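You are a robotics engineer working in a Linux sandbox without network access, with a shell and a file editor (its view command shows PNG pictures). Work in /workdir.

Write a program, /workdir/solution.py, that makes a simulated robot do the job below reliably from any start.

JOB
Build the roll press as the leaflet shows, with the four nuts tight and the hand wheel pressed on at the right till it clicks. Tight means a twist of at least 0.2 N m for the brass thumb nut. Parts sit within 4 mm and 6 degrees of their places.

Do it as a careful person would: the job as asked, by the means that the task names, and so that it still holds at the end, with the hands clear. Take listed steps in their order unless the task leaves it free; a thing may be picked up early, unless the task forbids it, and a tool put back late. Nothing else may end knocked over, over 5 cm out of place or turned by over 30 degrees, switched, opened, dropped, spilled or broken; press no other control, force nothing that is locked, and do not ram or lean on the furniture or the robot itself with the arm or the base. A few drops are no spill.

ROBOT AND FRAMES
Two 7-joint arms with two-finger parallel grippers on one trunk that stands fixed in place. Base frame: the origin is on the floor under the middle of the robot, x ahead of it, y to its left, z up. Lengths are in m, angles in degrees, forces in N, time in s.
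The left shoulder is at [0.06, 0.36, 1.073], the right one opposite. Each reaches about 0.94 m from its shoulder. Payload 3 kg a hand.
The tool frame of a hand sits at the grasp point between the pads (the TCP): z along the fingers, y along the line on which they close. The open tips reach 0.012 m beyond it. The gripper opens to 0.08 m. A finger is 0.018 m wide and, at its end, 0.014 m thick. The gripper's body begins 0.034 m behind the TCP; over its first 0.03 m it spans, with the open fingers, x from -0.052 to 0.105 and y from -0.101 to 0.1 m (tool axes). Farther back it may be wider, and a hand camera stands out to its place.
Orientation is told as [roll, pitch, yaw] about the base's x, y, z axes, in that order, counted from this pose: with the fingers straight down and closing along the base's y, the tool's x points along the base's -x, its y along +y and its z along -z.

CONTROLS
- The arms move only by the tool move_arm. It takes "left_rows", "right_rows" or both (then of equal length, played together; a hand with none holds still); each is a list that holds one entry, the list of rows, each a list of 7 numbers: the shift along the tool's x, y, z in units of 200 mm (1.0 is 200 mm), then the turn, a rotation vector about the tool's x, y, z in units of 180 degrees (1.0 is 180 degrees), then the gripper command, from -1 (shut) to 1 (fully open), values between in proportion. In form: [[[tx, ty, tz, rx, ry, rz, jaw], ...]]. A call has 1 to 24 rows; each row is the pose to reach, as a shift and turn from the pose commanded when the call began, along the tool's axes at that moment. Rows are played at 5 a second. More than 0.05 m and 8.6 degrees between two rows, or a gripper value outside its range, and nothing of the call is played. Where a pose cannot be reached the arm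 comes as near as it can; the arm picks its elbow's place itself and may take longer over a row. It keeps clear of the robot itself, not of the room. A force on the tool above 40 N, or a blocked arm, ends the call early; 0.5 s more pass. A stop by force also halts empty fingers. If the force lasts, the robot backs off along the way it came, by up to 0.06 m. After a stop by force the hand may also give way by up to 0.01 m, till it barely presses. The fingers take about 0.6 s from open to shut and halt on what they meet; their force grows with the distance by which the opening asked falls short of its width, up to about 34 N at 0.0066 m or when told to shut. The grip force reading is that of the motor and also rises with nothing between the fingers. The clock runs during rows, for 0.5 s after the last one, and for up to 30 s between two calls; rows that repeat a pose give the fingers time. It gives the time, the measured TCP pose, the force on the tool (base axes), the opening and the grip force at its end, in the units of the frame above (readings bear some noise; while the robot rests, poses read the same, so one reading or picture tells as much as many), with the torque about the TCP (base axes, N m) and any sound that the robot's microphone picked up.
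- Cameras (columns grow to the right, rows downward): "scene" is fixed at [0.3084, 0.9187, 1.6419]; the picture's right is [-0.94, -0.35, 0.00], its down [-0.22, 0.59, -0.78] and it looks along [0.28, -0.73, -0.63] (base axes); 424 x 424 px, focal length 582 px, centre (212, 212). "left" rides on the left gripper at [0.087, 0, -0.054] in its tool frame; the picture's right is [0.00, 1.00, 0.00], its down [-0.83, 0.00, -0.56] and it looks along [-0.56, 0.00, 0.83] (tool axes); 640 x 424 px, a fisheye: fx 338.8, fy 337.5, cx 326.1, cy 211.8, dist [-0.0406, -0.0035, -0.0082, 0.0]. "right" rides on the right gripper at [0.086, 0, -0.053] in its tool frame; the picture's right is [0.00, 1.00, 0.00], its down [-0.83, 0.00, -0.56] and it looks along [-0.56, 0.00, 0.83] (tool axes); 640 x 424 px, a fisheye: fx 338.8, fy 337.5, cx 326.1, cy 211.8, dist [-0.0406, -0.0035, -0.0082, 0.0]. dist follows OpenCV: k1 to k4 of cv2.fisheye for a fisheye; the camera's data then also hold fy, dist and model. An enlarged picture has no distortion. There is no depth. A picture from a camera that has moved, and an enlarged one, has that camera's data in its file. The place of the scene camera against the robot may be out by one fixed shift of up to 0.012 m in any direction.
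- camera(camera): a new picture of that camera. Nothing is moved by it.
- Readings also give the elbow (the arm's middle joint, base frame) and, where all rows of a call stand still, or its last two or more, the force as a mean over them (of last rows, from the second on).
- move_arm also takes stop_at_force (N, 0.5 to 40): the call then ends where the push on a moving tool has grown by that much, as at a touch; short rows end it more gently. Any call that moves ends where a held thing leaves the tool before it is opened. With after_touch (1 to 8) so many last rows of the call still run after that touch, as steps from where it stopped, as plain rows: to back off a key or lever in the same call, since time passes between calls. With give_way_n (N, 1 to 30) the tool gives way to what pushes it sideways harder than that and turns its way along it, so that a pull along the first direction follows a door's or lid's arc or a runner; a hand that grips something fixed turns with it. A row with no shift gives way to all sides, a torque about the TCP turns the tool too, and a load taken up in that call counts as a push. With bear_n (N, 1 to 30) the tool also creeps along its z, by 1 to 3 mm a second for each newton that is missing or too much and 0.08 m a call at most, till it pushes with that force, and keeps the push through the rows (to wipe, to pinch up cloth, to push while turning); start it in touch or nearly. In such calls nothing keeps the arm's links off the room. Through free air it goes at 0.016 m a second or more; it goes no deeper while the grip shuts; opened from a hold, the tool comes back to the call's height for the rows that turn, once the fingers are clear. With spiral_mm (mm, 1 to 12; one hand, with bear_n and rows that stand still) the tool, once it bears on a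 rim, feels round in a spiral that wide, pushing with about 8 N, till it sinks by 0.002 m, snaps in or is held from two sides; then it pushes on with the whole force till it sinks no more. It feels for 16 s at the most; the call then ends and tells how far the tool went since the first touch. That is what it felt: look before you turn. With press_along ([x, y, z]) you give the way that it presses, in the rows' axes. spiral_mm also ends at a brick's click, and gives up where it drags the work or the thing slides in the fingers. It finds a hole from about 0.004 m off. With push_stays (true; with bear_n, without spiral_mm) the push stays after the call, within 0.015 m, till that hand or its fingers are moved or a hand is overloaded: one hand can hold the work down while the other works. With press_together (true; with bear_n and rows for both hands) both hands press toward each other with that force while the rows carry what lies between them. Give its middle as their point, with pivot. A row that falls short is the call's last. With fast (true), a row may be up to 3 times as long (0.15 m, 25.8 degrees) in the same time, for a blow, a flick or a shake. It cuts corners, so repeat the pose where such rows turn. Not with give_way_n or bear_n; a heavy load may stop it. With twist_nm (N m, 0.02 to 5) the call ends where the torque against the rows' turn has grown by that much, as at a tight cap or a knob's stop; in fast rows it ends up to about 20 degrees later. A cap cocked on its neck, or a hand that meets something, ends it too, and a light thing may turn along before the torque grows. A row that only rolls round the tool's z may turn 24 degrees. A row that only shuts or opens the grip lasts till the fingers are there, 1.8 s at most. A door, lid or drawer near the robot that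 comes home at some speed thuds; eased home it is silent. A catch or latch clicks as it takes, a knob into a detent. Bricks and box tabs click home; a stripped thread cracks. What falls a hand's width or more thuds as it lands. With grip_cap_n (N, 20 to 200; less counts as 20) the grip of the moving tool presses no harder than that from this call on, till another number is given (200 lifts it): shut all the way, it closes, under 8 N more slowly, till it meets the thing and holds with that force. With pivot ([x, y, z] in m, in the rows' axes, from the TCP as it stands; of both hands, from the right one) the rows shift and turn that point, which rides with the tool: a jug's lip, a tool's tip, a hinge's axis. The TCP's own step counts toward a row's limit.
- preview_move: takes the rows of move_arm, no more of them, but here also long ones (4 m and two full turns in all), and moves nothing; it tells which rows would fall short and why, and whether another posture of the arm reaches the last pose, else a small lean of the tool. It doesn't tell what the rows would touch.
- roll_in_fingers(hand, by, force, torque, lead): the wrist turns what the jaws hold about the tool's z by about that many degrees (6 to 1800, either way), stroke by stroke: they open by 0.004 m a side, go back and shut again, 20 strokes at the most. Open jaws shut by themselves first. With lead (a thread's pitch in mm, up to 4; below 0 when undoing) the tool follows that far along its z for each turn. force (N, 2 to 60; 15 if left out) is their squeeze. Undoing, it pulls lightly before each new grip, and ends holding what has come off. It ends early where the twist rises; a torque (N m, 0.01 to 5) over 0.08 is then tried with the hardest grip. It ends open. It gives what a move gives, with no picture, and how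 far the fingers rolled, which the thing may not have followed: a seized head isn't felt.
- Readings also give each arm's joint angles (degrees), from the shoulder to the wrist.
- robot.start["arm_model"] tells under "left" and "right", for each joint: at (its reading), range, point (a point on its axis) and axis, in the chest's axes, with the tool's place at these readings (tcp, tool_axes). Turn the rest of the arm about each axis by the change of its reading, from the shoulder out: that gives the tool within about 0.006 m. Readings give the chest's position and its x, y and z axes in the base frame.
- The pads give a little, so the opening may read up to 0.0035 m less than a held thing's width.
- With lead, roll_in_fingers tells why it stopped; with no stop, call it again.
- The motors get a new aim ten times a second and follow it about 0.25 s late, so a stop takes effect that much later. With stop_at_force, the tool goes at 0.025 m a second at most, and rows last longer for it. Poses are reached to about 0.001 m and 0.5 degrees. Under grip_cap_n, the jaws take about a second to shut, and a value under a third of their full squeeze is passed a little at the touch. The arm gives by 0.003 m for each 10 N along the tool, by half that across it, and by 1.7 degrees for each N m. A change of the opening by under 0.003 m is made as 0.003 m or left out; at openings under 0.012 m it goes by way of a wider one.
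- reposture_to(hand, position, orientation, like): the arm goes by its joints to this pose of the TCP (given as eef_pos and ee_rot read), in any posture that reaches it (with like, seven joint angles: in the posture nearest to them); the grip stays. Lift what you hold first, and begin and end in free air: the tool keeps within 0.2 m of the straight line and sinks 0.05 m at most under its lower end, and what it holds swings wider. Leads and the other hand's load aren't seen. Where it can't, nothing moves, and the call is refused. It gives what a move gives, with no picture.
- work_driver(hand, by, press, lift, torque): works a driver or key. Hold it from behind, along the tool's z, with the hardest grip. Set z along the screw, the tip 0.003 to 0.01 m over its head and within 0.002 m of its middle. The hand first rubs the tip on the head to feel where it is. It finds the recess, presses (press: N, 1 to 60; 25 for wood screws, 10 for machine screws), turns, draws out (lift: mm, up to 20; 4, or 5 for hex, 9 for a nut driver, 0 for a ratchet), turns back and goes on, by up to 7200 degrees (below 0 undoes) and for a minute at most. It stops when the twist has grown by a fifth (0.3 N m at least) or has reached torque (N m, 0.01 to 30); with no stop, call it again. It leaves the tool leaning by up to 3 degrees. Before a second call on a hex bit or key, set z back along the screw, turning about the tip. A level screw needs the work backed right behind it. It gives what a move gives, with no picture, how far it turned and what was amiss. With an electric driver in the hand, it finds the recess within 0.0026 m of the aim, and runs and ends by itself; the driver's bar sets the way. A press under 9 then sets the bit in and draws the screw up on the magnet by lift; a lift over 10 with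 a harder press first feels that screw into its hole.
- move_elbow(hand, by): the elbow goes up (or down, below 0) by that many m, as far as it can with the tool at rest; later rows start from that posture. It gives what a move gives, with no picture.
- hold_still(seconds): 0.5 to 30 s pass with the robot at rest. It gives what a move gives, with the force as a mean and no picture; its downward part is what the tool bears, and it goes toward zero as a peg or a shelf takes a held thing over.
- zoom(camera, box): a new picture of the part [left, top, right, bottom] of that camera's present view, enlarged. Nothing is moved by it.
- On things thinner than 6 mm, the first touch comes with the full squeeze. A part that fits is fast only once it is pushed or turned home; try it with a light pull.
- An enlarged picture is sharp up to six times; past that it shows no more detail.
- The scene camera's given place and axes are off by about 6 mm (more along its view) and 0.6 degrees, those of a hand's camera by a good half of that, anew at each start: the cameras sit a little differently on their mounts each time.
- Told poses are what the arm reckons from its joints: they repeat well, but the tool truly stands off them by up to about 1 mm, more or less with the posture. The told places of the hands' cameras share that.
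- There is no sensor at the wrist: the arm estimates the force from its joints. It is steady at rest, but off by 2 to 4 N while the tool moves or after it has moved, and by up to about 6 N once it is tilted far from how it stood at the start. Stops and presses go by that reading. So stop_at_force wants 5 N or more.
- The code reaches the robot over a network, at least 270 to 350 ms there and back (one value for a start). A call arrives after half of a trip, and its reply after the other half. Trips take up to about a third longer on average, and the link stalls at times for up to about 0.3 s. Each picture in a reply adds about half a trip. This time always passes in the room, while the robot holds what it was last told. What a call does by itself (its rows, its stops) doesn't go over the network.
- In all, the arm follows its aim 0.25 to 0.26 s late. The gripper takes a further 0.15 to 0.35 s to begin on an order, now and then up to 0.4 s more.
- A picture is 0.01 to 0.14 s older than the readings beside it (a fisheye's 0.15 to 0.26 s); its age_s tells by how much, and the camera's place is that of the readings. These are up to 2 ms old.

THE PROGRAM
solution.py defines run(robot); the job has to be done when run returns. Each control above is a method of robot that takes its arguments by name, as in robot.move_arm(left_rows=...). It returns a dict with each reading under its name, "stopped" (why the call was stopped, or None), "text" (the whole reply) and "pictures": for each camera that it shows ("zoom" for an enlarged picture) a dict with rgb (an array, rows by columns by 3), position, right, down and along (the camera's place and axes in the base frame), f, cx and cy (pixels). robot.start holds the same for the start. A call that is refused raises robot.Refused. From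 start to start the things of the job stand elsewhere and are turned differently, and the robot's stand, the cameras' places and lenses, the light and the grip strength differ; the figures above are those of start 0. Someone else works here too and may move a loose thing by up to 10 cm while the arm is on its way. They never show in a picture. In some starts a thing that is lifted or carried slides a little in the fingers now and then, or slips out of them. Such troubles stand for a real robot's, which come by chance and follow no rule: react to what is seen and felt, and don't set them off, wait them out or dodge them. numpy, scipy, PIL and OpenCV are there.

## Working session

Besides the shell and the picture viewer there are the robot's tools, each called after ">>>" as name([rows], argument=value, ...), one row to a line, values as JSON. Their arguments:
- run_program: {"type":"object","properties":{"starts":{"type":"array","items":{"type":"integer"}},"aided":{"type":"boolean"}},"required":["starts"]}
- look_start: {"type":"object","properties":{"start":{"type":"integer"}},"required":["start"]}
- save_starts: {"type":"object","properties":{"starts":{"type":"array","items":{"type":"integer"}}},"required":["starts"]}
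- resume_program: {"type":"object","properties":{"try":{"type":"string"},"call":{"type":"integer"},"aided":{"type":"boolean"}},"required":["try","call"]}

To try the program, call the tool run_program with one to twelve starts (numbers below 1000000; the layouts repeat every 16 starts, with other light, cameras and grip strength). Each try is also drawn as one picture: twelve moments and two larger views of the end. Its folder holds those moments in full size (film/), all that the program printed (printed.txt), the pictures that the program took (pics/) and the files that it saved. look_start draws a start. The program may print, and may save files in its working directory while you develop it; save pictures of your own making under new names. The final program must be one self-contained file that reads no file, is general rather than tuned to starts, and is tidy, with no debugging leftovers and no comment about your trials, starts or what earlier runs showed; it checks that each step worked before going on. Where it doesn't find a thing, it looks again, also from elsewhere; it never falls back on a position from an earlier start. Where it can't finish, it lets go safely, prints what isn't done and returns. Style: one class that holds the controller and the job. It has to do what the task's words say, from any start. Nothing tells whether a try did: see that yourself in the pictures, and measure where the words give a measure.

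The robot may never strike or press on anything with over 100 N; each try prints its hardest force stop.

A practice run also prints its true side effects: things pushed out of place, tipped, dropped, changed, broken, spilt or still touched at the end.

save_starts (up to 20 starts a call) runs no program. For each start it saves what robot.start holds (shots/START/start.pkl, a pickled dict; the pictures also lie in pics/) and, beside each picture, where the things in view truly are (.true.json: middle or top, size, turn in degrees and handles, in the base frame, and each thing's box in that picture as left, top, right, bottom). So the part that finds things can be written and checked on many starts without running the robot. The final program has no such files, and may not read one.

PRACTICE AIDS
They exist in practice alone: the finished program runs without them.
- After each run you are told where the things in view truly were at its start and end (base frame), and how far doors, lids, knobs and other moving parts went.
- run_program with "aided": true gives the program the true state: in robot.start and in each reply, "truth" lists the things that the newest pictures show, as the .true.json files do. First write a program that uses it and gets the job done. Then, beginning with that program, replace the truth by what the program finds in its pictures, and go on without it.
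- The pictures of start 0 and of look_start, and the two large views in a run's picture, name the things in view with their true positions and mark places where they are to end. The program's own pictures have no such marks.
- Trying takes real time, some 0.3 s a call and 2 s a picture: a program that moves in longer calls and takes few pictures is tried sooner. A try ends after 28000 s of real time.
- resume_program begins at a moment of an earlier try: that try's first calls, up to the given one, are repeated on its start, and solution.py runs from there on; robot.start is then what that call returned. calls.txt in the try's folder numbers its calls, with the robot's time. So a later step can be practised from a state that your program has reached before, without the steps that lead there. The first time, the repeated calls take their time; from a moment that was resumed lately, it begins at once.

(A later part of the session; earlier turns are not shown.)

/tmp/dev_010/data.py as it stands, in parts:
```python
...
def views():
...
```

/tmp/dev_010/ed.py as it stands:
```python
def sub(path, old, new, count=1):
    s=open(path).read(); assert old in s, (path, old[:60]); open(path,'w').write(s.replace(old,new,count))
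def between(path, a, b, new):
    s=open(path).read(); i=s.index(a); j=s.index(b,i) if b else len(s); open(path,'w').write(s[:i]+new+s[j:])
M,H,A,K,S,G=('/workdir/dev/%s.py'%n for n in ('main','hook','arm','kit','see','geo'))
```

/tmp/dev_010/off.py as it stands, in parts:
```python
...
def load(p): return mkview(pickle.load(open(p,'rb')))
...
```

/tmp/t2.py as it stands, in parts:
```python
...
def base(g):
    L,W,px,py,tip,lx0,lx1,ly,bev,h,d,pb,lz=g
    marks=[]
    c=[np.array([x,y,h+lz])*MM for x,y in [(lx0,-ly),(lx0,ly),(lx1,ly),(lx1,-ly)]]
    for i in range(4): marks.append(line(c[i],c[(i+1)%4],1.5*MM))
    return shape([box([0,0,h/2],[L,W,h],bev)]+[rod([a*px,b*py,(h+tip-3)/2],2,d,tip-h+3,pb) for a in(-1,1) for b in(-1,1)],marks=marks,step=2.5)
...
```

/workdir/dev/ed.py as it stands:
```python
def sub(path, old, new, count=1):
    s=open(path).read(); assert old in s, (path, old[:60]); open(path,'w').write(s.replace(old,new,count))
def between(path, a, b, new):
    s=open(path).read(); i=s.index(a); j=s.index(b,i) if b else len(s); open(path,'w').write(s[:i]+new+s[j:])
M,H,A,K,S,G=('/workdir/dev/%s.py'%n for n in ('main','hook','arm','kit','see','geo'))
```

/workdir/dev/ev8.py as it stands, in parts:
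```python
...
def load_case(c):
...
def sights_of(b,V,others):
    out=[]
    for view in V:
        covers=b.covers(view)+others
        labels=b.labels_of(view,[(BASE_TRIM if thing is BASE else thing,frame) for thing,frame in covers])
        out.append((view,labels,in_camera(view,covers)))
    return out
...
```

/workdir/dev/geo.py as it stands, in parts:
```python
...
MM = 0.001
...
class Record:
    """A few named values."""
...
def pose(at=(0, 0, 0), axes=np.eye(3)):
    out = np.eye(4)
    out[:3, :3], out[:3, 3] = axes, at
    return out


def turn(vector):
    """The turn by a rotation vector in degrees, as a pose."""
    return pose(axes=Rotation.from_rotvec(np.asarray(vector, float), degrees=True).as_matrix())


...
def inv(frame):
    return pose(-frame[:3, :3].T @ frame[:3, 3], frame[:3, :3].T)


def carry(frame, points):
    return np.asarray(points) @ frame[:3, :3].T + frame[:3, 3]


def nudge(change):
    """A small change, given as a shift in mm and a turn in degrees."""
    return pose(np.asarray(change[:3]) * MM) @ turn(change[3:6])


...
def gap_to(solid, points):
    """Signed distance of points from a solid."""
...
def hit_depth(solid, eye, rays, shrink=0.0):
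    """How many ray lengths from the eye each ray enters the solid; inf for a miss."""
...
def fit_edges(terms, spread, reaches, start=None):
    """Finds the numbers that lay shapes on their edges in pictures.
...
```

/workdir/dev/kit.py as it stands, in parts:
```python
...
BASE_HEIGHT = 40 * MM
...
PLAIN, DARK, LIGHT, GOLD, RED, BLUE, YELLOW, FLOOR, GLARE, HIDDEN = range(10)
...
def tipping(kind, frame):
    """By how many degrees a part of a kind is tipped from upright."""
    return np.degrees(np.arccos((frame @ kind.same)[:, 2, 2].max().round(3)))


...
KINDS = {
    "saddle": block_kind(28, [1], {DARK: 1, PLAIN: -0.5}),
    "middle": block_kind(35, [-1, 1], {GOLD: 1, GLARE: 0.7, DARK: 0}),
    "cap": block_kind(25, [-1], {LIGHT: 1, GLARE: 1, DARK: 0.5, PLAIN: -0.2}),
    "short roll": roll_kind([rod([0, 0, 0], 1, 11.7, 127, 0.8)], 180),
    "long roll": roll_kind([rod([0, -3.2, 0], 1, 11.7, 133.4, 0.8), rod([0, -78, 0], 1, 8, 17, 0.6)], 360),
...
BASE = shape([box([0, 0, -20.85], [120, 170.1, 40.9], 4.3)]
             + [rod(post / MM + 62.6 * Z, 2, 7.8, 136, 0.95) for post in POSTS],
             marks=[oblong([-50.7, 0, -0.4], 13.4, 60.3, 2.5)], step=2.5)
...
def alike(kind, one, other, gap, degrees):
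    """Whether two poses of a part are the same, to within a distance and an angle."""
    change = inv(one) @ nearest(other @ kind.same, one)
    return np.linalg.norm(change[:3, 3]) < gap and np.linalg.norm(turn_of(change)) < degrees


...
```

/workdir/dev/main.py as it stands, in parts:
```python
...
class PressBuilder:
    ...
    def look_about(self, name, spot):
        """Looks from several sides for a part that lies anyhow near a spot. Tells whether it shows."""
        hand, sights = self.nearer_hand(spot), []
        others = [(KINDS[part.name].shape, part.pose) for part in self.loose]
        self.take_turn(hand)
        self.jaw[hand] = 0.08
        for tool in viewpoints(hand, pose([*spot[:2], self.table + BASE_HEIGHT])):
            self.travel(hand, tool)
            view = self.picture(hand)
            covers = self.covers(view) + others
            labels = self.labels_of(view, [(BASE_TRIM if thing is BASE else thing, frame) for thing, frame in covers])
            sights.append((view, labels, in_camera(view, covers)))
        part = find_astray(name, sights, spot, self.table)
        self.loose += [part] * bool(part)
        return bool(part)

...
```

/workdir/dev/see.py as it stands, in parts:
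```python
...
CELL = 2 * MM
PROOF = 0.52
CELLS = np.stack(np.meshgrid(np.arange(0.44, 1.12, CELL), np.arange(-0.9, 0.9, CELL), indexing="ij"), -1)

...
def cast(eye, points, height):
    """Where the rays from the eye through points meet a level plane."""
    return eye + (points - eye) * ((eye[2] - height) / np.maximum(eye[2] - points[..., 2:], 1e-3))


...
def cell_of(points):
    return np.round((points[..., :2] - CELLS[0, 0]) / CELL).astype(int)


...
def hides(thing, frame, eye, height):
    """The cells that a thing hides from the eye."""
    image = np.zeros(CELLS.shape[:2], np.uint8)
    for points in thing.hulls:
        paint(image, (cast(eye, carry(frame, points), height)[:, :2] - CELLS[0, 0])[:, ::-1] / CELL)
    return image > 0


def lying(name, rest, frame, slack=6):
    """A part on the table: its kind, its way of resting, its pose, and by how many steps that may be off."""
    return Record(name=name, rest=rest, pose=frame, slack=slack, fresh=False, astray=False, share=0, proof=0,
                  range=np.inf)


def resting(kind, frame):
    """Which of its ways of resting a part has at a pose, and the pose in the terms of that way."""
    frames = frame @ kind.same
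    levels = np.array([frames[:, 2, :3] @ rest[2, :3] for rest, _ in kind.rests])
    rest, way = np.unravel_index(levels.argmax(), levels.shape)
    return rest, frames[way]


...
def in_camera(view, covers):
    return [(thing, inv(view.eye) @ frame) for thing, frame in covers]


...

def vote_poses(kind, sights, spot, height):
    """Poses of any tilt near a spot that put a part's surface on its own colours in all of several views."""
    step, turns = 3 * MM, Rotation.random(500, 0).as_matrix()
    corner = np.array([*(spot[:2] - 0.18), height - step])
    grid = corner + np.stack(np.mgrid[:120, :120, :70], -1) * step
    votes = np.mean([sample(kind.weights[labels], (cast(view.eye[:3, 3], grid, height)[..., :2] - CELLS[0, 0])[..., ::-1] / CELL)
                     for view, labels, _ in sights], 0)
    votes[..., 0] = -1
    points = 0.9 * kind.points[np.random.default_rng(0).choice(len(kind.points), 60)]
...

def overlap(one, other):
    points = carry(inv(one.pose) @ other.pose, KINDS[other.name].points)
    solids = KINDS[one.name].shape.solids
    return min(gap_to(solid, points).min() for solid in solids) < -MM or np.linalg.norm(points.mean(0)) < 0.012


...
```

View /workdir/v/a.png

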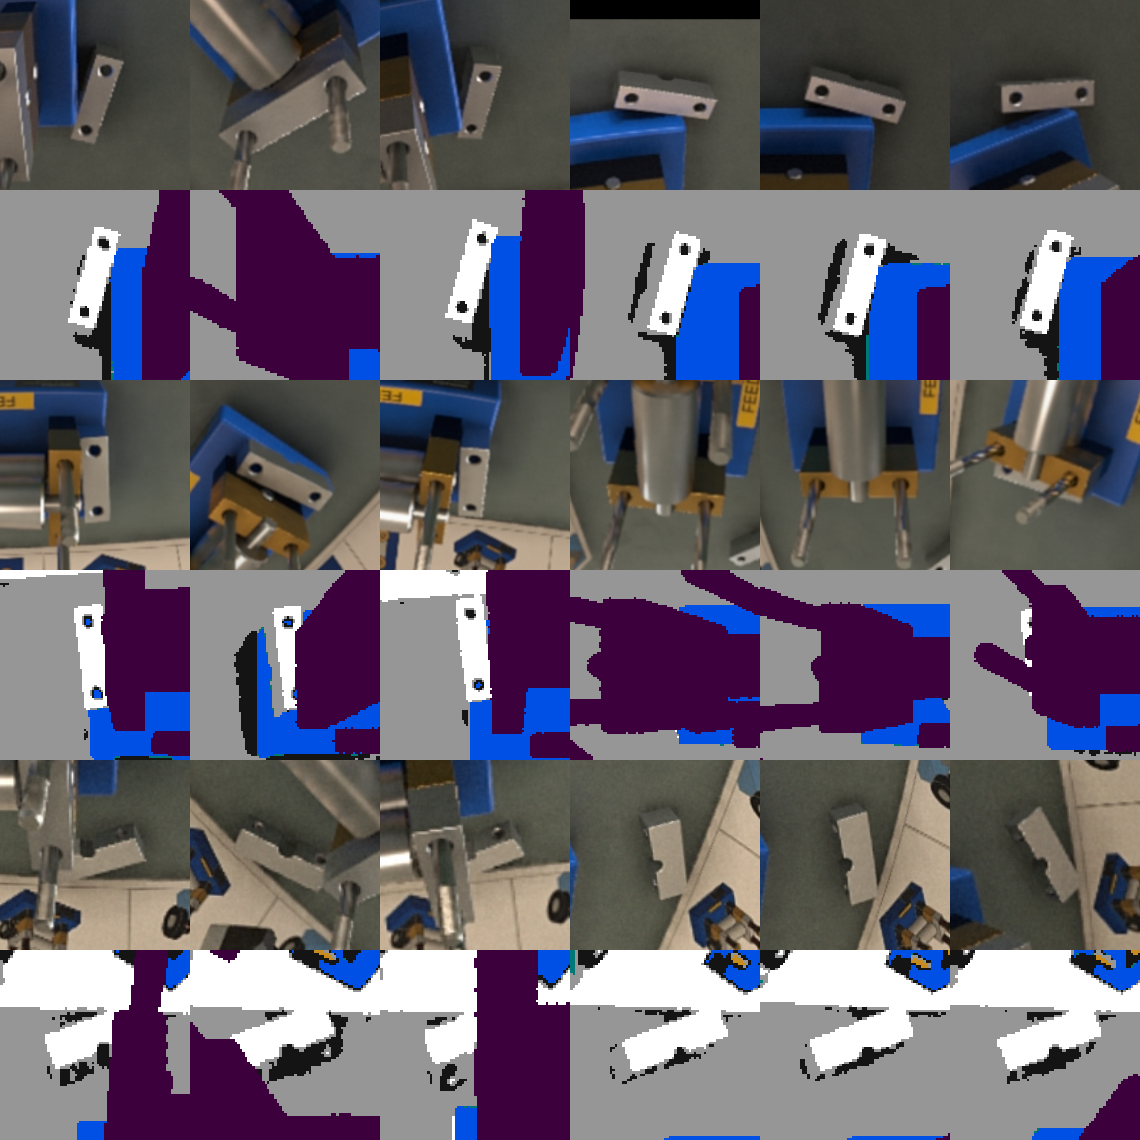

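```bash
cd /workdir; cat > /tmp/e.py <<'EOF'
exec(open('/workdir/dev/ed.py').read())
between(S,'def vote_poses','def overlap(one','''def vote_space(kind, sights, corner, height):
    """How much several views agree that each cube of the space beyond a corner has the colours of a kind."""
    grid = corner + np.stack(np.mgrid[:140, :140, :70], -1).astype(np.float32) * CUBE
    behind_base = grid[..., 2] < height + BASE_HEIGHT
    votes, voters = 0, 1
    for view, labels, _ in sights:
        cells = np.clip(cell_of(cast(view.eye[:3, 3], grid, height)), 0, np.array(labels.shape) - 1)
        colours = labels[cells[..., 0], cells[..., 1]]
        seen = (colours != HIDDEN) & ~(behind_base & (colours == BLUE))
        votes, voters = votes + seen * kind.weights[colours], voters + seen
    return np.where(grid[..., 2] < height - MM, -1, votes / voters).astype(np.float32)


def vote_poses(kind, sights, spot, height):
    """Poses near a spot, level or of any tilt, that put a part's surface on its own colours in several views."""
    corner, chance = np.array([*(spot[:2] - 70 * CUBE), height - CUBE]), np.random.default_rng(0)
    votes, points = vote_space(kind, sights, corner, height), 0.9 * chance.choice(kind.points, 60)

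    def worth(middles, axes):
        cubes = np.round(((middles - corner)[:, None] + points @ np.swapaxes(axes, -1, -2)) / CUBE).astype(int)
        return votes.take(np.ravel_multi_index(np.moveaxis(cubes, -1, 0), votes.shape, mode="clip")).mean(-1)

    def climb(middle, axes, freedom):
        for scale in (3, 2, 1):
            changes = np.vstack([np.zeros(6), chance.normal(0, scale, (150, 6)) * freedom])
            tries = middle + changes[:, :3] * MM, Rotation.from_rotvec(changes[:, 3:], True).as_matrix() @ axes
            scores = worth(*tries)
            middle, axes = (values[scores.argmax()] for values in tries)
        return scores.max(), pose(middle, axes)

    likely = np.argsort(-ndimage.uniform_filter(votes, 5).ravel())[:4500:3]
    middles, poses = corner + np.stack(np.unravel_index(likely, votes.shape), 1) * CUBE, []
    level = [(turn(yaw * Z) @ rest)[:3, :3] for rest, period in kind.rests for yaw in range(0, period, 10)]
    for turns, tilt in ((level, 0), (Rotation.random(400, 0).as_matrix(), 2.5)):
        table = np.array([worth(middles, axes) for axes in turns])
        found = [climb(middles[table[way].argmax()], turns[way], [1, 1, 1, tilt, tilt, 2.5])
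                 for way in np.argsort(-table.max(1))[:30]]
        limit = len(poses) + 5
        for score, frame in sorted(found, key=lambda entry: -entry[0]):
            if score > 0.1 and len(poses) < limit and not any(alike(kind, frame, old, 5 * MM, 15) for old in poses):
                poses.append(frame)
    return poses


def find_astray(name, sights, spot, height):
    """A part that lies anyhow near a spot, or None. A sight is a view with its labels and its covers."""
    kind = KINDS[name]

    def fit(rough):
        terms = [(view, kind.shape, lambda numbers, view=view: inv(view.eye) @ rough @ nudge(numbers), covers)
                 for view, _, covers in sights]
        numbers, hits = fit_edges(terms, [6, 6, 6, 10, 10, 10], [5, 4, 3, 2, 1.5, 1, 1])
        hits = np.concatenate(hits)
        return Record(pose=rough @ nudge(numbers), share=hits.mean(), merit=(hits - 0.4).sum())

    best = max(map(fit, vote_poses(kind, sights, spot, height)), key=lambda entry: entry.merit, default=None)
    for _ in range(2 * bool(best)):
        others = [fit(best.pose @ turn(angle * axis)) for axis in (X, Y, Z) for angle in (90, 180)]
        best = max(best, fit(best.pose), *others, key=lambda entry: entry.merit)
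    if not best or best.share < 0.55:
        return None
    part = lying(name, *resting(kind, best.pose))
    part.astray, part.share = True, best.share
    return part


''')
sub(S,"PROOF = 0.52\n","CUBE = 3 * MM\nPROOF = 0.52\n")
sub(M,'''            sights.append((view, labels, in_camera(view, covers)))
''','''            labels[~self.bench | hides(Record(hulls=[self.wall]), np.eye(4), view.eye[:3, 3], self.table)] = HIDDEN
            sights.append((view, labels, in_camera(view, covers)))
''')
sub('/workdir/dev/ev8.py',"        out.append((view,labels,","        labels[~b.bench | hides(Record(hulls=[b.wall]), np.eye(4), view.eye[:3, 3], b.table)] = HIDDEN\n        out.append((view,labels,")
EOF
python3 /tmp/e.py; cat > /tmp/a3.py <<'EOF'
exec(open('/workdir/dev/ev8.py').read())
from multiprocessing import Pool
C=pickle.load(open('/tmp/about.pkl','rb'))
def one(i):
    c=C[i]; b,V,o,spot,true=load_case(c); t=time.time(); S=sights_of(b,V,o); name=c['name']; k=KINDS[name]
    p=find_astray(name,S,spot,b.table); s=f"{i} {c['run'][9:]} {name} {true['centre']} {true['tilt']} d{np.linalg.norm((true['at']-spot)[:2])*1000:.0f} [{time.time()-t:.0f}s] "
    if not p: 
        P=vote_poses(k,S,spot,b.table); return s+'NONE '+' '.join(f"{np.linalg.norm(f[:3,3]-true['at'])*1000:.0f}" for f in P)
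    e=(carry(p.pose,[0,-0.0113*(name=='long roll'),0])-true['at'])*1000
    return s+f"e{e.round(1)} tip {tipping(k,p.pose):.0f} s{p.share:.2f}"
cv2.setNumThreads(1)
for s in Pool(2).map(one,[int(a) for a in sys.argv[1:]] or range(len(C))): print(s)
EOF
OMP_NUM_THREADS=1 python3 /tmp/a3.py
```

```text
0 start10 saddle [0.767, 0.009, 0.794] 0 d1 [4s] NONE 32 37 42 45 52 50 45 37 49 33
1 start10 middle [0.683, 0.0, 0.778] 90 d79 [11s] e[ 0.1 -0.1 -1. ] tip 90 s0.79
2 start10 cap [0.826, 0.099, 0.752] 0 d39 [7s] e[-0.4  0.4 -0.3] tip 0 s0.75
3 start10 cap [0.826, 0.099, 0.752] 0 d108 [7s] e[-0.8  0.2 -0.2] tip 4 s0.72
4 start12 middle [0.746, 0.175, 0.797] 0 d4 [7s] e[ 29.3 -10.9 -50.8] tip 55 s0.81
5 start12 spring [0.728, 0.118, 0.792] 0 d2 [3s] NONE 29 36 34 37 40 37 39 43 41 31
6 start12 spring [0.787, 0.038, 0.876] 90 d21 [5s] e[-0.2  0.3 -1. ] tip 90 s0.74
7 start12 nut [0.744, 0.08, 0.788] 0 d1 [8s] e[ 1.9 -0.6  0.4] tip 59 s0.56
8 start13 saddle [0.679, -0.073, 0.778] 90 d38 [9s] e[-0.4 -0.2 -1.3] tip 90 s0.79
9 start13 short roll [0.951, -0.057, 0.757] 90 d205 [7s] NONE 26 24 22 29 18 30 23 22 30 22
10 start13 short roll [0.951, -0.057, 0.757] 90 d180 [7s] NONE 27 22 22 22 33 33 34 31 26 27
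11 start13 short roll [0.951, -0.057, 0.757] 90 d222 [9s] e[ 0.2  2.8 -2.6] tip 0 s0.66
12 start13 short roll [0.951, -0.057, 0.757] 90 d222 [7s] e[ 0.1  1.7 -2.4] tip 0 s0.65
13 start14 saddle [0.748, -0.112, 0.794] 0 d7 [4s] NONE 49 44 49 52 61 45 51 48 47 44
14 start14 short roll [0.757, 0.088, 0.757] 90 d123 [6s] NONE 259 228 229 233 260 233 232 262 239 260
15 start14 short roll [0.757, 0.088, 0.757] 90 d189 [5s] NONE 132 176 166 35 134 165 172 72 64 165
16 start14 cap [0.786, -0.022, 0.792] 0 d5 [8s] NONE 31 33 34 35 33 25 11 11 36 8
17 start14 cap [0.786, -0.022, 0.792] 0 d78 [8s] e[ 25.3  -1.5 -24.7] tip 89 s0.71
18 start15 saddle [0.756, 0.019, 0.794] 0 d2 [7s] NONE 42 40 41 47 40 28 48 44 49 45
19 start15 saddle [0.79, 0.052, 0.925] 0 d0 [7s] e[-0.3 -0.1 -0.8] tip 0 s0.75
20 start7 saddle [0.748, 0.226, 0.79] 90 d75 [9s] e[ 0.2 -0.4 -1.2] tip 90 s0.81
21 start7 saddle [0.801, 0.23, 0.794] 0 d1 [6s] e[ 24.   -0.9 -25.7] tip 91 s0.68
22 start7 middle [0.595, 0.149, 0.75] 90 d136 [8s] e[-0.7  0.3 -1.5] tip 90 s0.74
23 start7 long roll [0.8, 0.391, 0.757] 90 d125 [7s] NONE 17 8 10 14 34 15 14 9 9 11
24 start7 long roll [0.8, 0.391, 0.757] 90 d192 [7s] e[ 1.5  1.4 -1.8] tip 0 s0.58
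25 start7 cap [0.918, 0.27, 0.75] 90 d136 [6s] e[ 1.1 -1.1 -1.9] tip 89 s0.76
26 start7 cap [0.918, 0.27, 0.75] 90 d154 [6s] e[ 0.7 -0.6 -1. ] tip 89 s0.75
```

```bash
cd /workdir; cat > /tmp/e.py <<'EOF'
exec(open('/workdir/dev/ed.py').read())
between(S,'def vote_space','def vote_poses','''def vote_space(kind, sights, corner, base):
    """How much several views agree that each cube of the space beyond a corner has the colours of a kind."""
    grid = corner + np.stack(np.mgrid[:140, :140, :70], -1).astype(np.float32) * CUBE
    height, low, block = base[2, 3] - BASE_HEIGHT, carry(inv(base), grid[:, :, :15]), BASE.solids[0]
    votes, voters = 0, 2
    for view, labels, _ in sights:
        cells = np.clip(cell_of(cast(view.eye[:3, 3], grid, height)), 0, np.array(labels.shape) - 1)
        colours, eye = labels[cells[..., 0], cells[..., 1]], (inv(base) @ view.eye)[:3, 3]
        colours[:, :, :15][hit_depth(block, eye, low - eye) < 1] = HIDDEN
        votes, voters = votes + kind.weights[colours], voters + (colours != HIDDEN)
    votes[:, :, :15][(low[..., 2] < -BASE_HEIGHT - MM) | (gap_to(block, low) < -MM)] = -2
    return (votes / voters).astype(np.float32)


''')
sub(S,'def vote_poses(kind, sights, spot, height):','def vote_poses(kind, sights, spot, base):')
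sub(S,'''height - CUBE]), np.random.default_rng(0)
    votes, points = vote_space(kind, sights, corner, height)''','''base[2, 3] - BASE_HEIGHT - CUBE]), np.random.default_rng(0)
    votes, points = vote_space(kind, sights, corner, base)''')
sub(S,'def find_astray(name, sights, spot, height):','def find_astray(name, sights, spot, base):')
sub(S,'vote_poses(kind, sights, spot, height)), key','vote_poses(kind, sights, spot, base)), key')
sub(M,'find_astray(name, sights, spot, self.table)','find_astray(name, sights, spot, self.base[hand])')
EOF
python3 /tmp/e.py; sed -i 's/spot,b.table)/spot,V[0].base)/g' /tmp/a3.py; OMP_NUM_THREADS=1 python3 /tmp/a3.py
```

```text
0 start10 saddle [0.767, 0.009, 0.794] 0 d1 [8s] e[-0.  -0.5 -1.6] tip 0 s0.83
1 start10 middle [0.683, 0.0, 0.778] 90 d79 [12s] e[ 0.1 -0.1 -1. ] tip 90 s0.79
2 start10 cap [0.826, 0.099, 0.752] 0 d39 [13s] e[-0.4  0.4 -0.3] tip 0 s0.74
3 start10 cap [0.826, 0.099, 0.752] 0 d108 [6s] e[-0.8  0.2 -0.2] tip 4 s0.72
4 start12 middle [0.746, 0.175, 0.797] 0 d4 [8s] e[ 0.   0.4 -1.3] tip 3 s0.80
5 start12 spring [0.728, 0.118, 0.792] 0 d2 [6s] e[-0.4  0.5 -0.3] tip 0 s0.83
6 start12 spring [0.787, 0.038, 0.876] 90 d21 [6s] e[-0.2  0.3 -1. ] tip 90 s0.75
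7 start12 nut [0.744, 0.08, 0.788] 0 d1 [5s] e[ 2.6 -0.4  0.2] tip 67 s0.57
8 start13 saddle [0.679, -0.073, 0.778] 90 d38 [7s] e[-0.4 -0.2 -1.3] tip 90 s0.80
9 start13 short roll [0.951, -0.057, 0.757] 90 d205 [6s] NONE 30 27 22 26 20 29 22 22 24 19
10 start13 short roll [0.951, -0.057, 0.757] 90 d180 [7s] NONE 25 21 27 19 21 32 28 30 28 35
11 start13 short roll [0.951, -0.057, 0.757] 90 d222 [7s] e[ 0.2  2.8 -2.5] tip 0 s0.65
12 start13 short roll [0.951, -0.057, 0.757] 90 d222 [7s] e[ 0.   1.7 -2.4] tip 0 s0.65
13 start14 saddle [0.748, -0.112, 0.794] 0 d7 [8s] e[ 0.  -0.6 -1.4] tip 0 s0.84
14 start14 short roll [0.757, 0.088, 0.757] 90 d123 [7s] NONE 30 38 50 32 48 59 43 60 65 69
15 start14 short roll [0.757, 0.088, 0.757] 90 d189 [10s] NONE 34 28 38 39 38 56 60 63 44 62
16 start14 cap [0.786, -0.022, 0.792] 0 d5 [9s] e[ 0.  -0.6 -0.4] tip 0 s0.75
17 start14 cap [0.786, -0.022, 0.792] 0 d78 [11s] e[-0.  -1.2  0.2] tip 7 s0.83
18 start15 saddle [0.756, 0.019, 0.794] 0 d2 [11s] e[-0.1  0.1 -1.7] tip 0 s0.86
19 start15 saddle [0.79, 0.052, 0.925] 0 d0 [15s] e[-0.3 -0.1 -0.8] tip 0 s0.75
20 start7 saddle [0.748, 0.226, 0.79] 90 d75 [11s] e[ 0.2 -0.4 -1.2] tip 90 s0.81
21 start7 saddle [0.801, 0.23, 0.794] 0 d1 [8s] e[-0.4  0.1 -1.8] tip 0 s0.88
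22 start7 middle [0.595, 0.149, 0.75] 90 d136 [11s] e[-0.7  0.3 -1.5] tip 90 s0.74
23 start7 long roll [0.8, 0.391, 0.757] 90 d125 [12s] NONE 14 10 15 17 25 14 9 12 13 22
24 start7 long roll [0.8, 0.391, 0.757] 90 d192 [12s] e[ 1.4  1.2 -1.5] tip 0 s0.57
25 start7 cap [0.918, 0.27, 0.75] 90 d136 [9s] e[ 1.1 -1.1 -1.9] tip 89 s0.76
26 start7 cap [0.918, 0.27, 0.75] 90 d154 [6s] e[ 0.7 -0.6 -0.9] tip 89 s0.75
```

```bash
cd /workdir; ls; ls dev runs; wc -l dev/*.py; cat dev/build.py
```

```text
dev
pics
runs
shots
solution.py
start0
v
dev:
an1.py
an2.py
an3.py
an4.py
arm.py
build.py
chk1.py
data.py
dl.sh
e1.py
ed.py
ev.py
ev1.py
ev2.py
ev3.py
ev4.py
ev5.py
ev6.py
ev7.py
ev8.py
geo.py
hook.py
kit.py
lay.py
lg.py
lg.sh
lib0.py
lint.py
main.py
mk1.py
mont.py
off.py
pc.py
r_drop.py
r_full.py
r_quick.py
r_survey.py
see.py
sm.py
t1.py
views.pkl
x_nut.py

runs:
002_start12
003_start12
004_start12
005_start0
005_start1
005_start11
005_start14
005_start3
005_start7
006_start14
007_start0
007_start1
007_start11
007_start2
007_start3
007_start5
007_start7
007_start8
008_start0
008_start2
008_start5
008_start7
009_start0
009_start2
009_start5
010_start1
010_start10
010_start11
010_start3
010_start4
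010_start5
010_start6
010_start7
010_start8
010_start9
011_start4
012_start10
012_start12
012_start13
012_start14
012_start15
012_start7
    20 dev/an1.py
    18 dev/an2.py
    36 dev/an3.py
    11 dev/an4.py
   242 dev/arm.py
     3 dev/build.py
    18 dev/chk1.py
    22 dev/data.py
    40 dev/e1.py
     5 dev/ed.py
    38 dev/ev.py
    34 dev/ev1.py
    28 dev/ev2.py
    28 dev/ev3.py
    29 dev/ev4.py
    20 dev/ev5.py
    18 dev/ev6.py
    21 dev/ev7.py
    47 dev/ev8.py
   311 dev/geo.py
   153 dev/hook.py
   140 dev/kit.py
    13 dev/lay.py
    12 dev/lg.py
    54 dev/lib0.py
    23 dev/lint.py
   797 dev/main.py
    12 dev/mk1.py
    10 dev/mont.py
    61 dev/off.py
    13 dev/pc.py
     9 dev/r_drop.py
     9 dev/r_full.py
     9 dev/r_quick.py
    19 dev/r_survey.py
   334 dev/see.py
    26 dev/sm.py
   204 dev/t1.py
    24 dev/x_nut.py
  2911 total
import sys
parts=['geo','kit','see','arm','main']+sys.argv[1:]
open('/workdir/solution.py','w').write(''.join(open(f'/workdir/dev/{p}.py').read() for p in parts))
```

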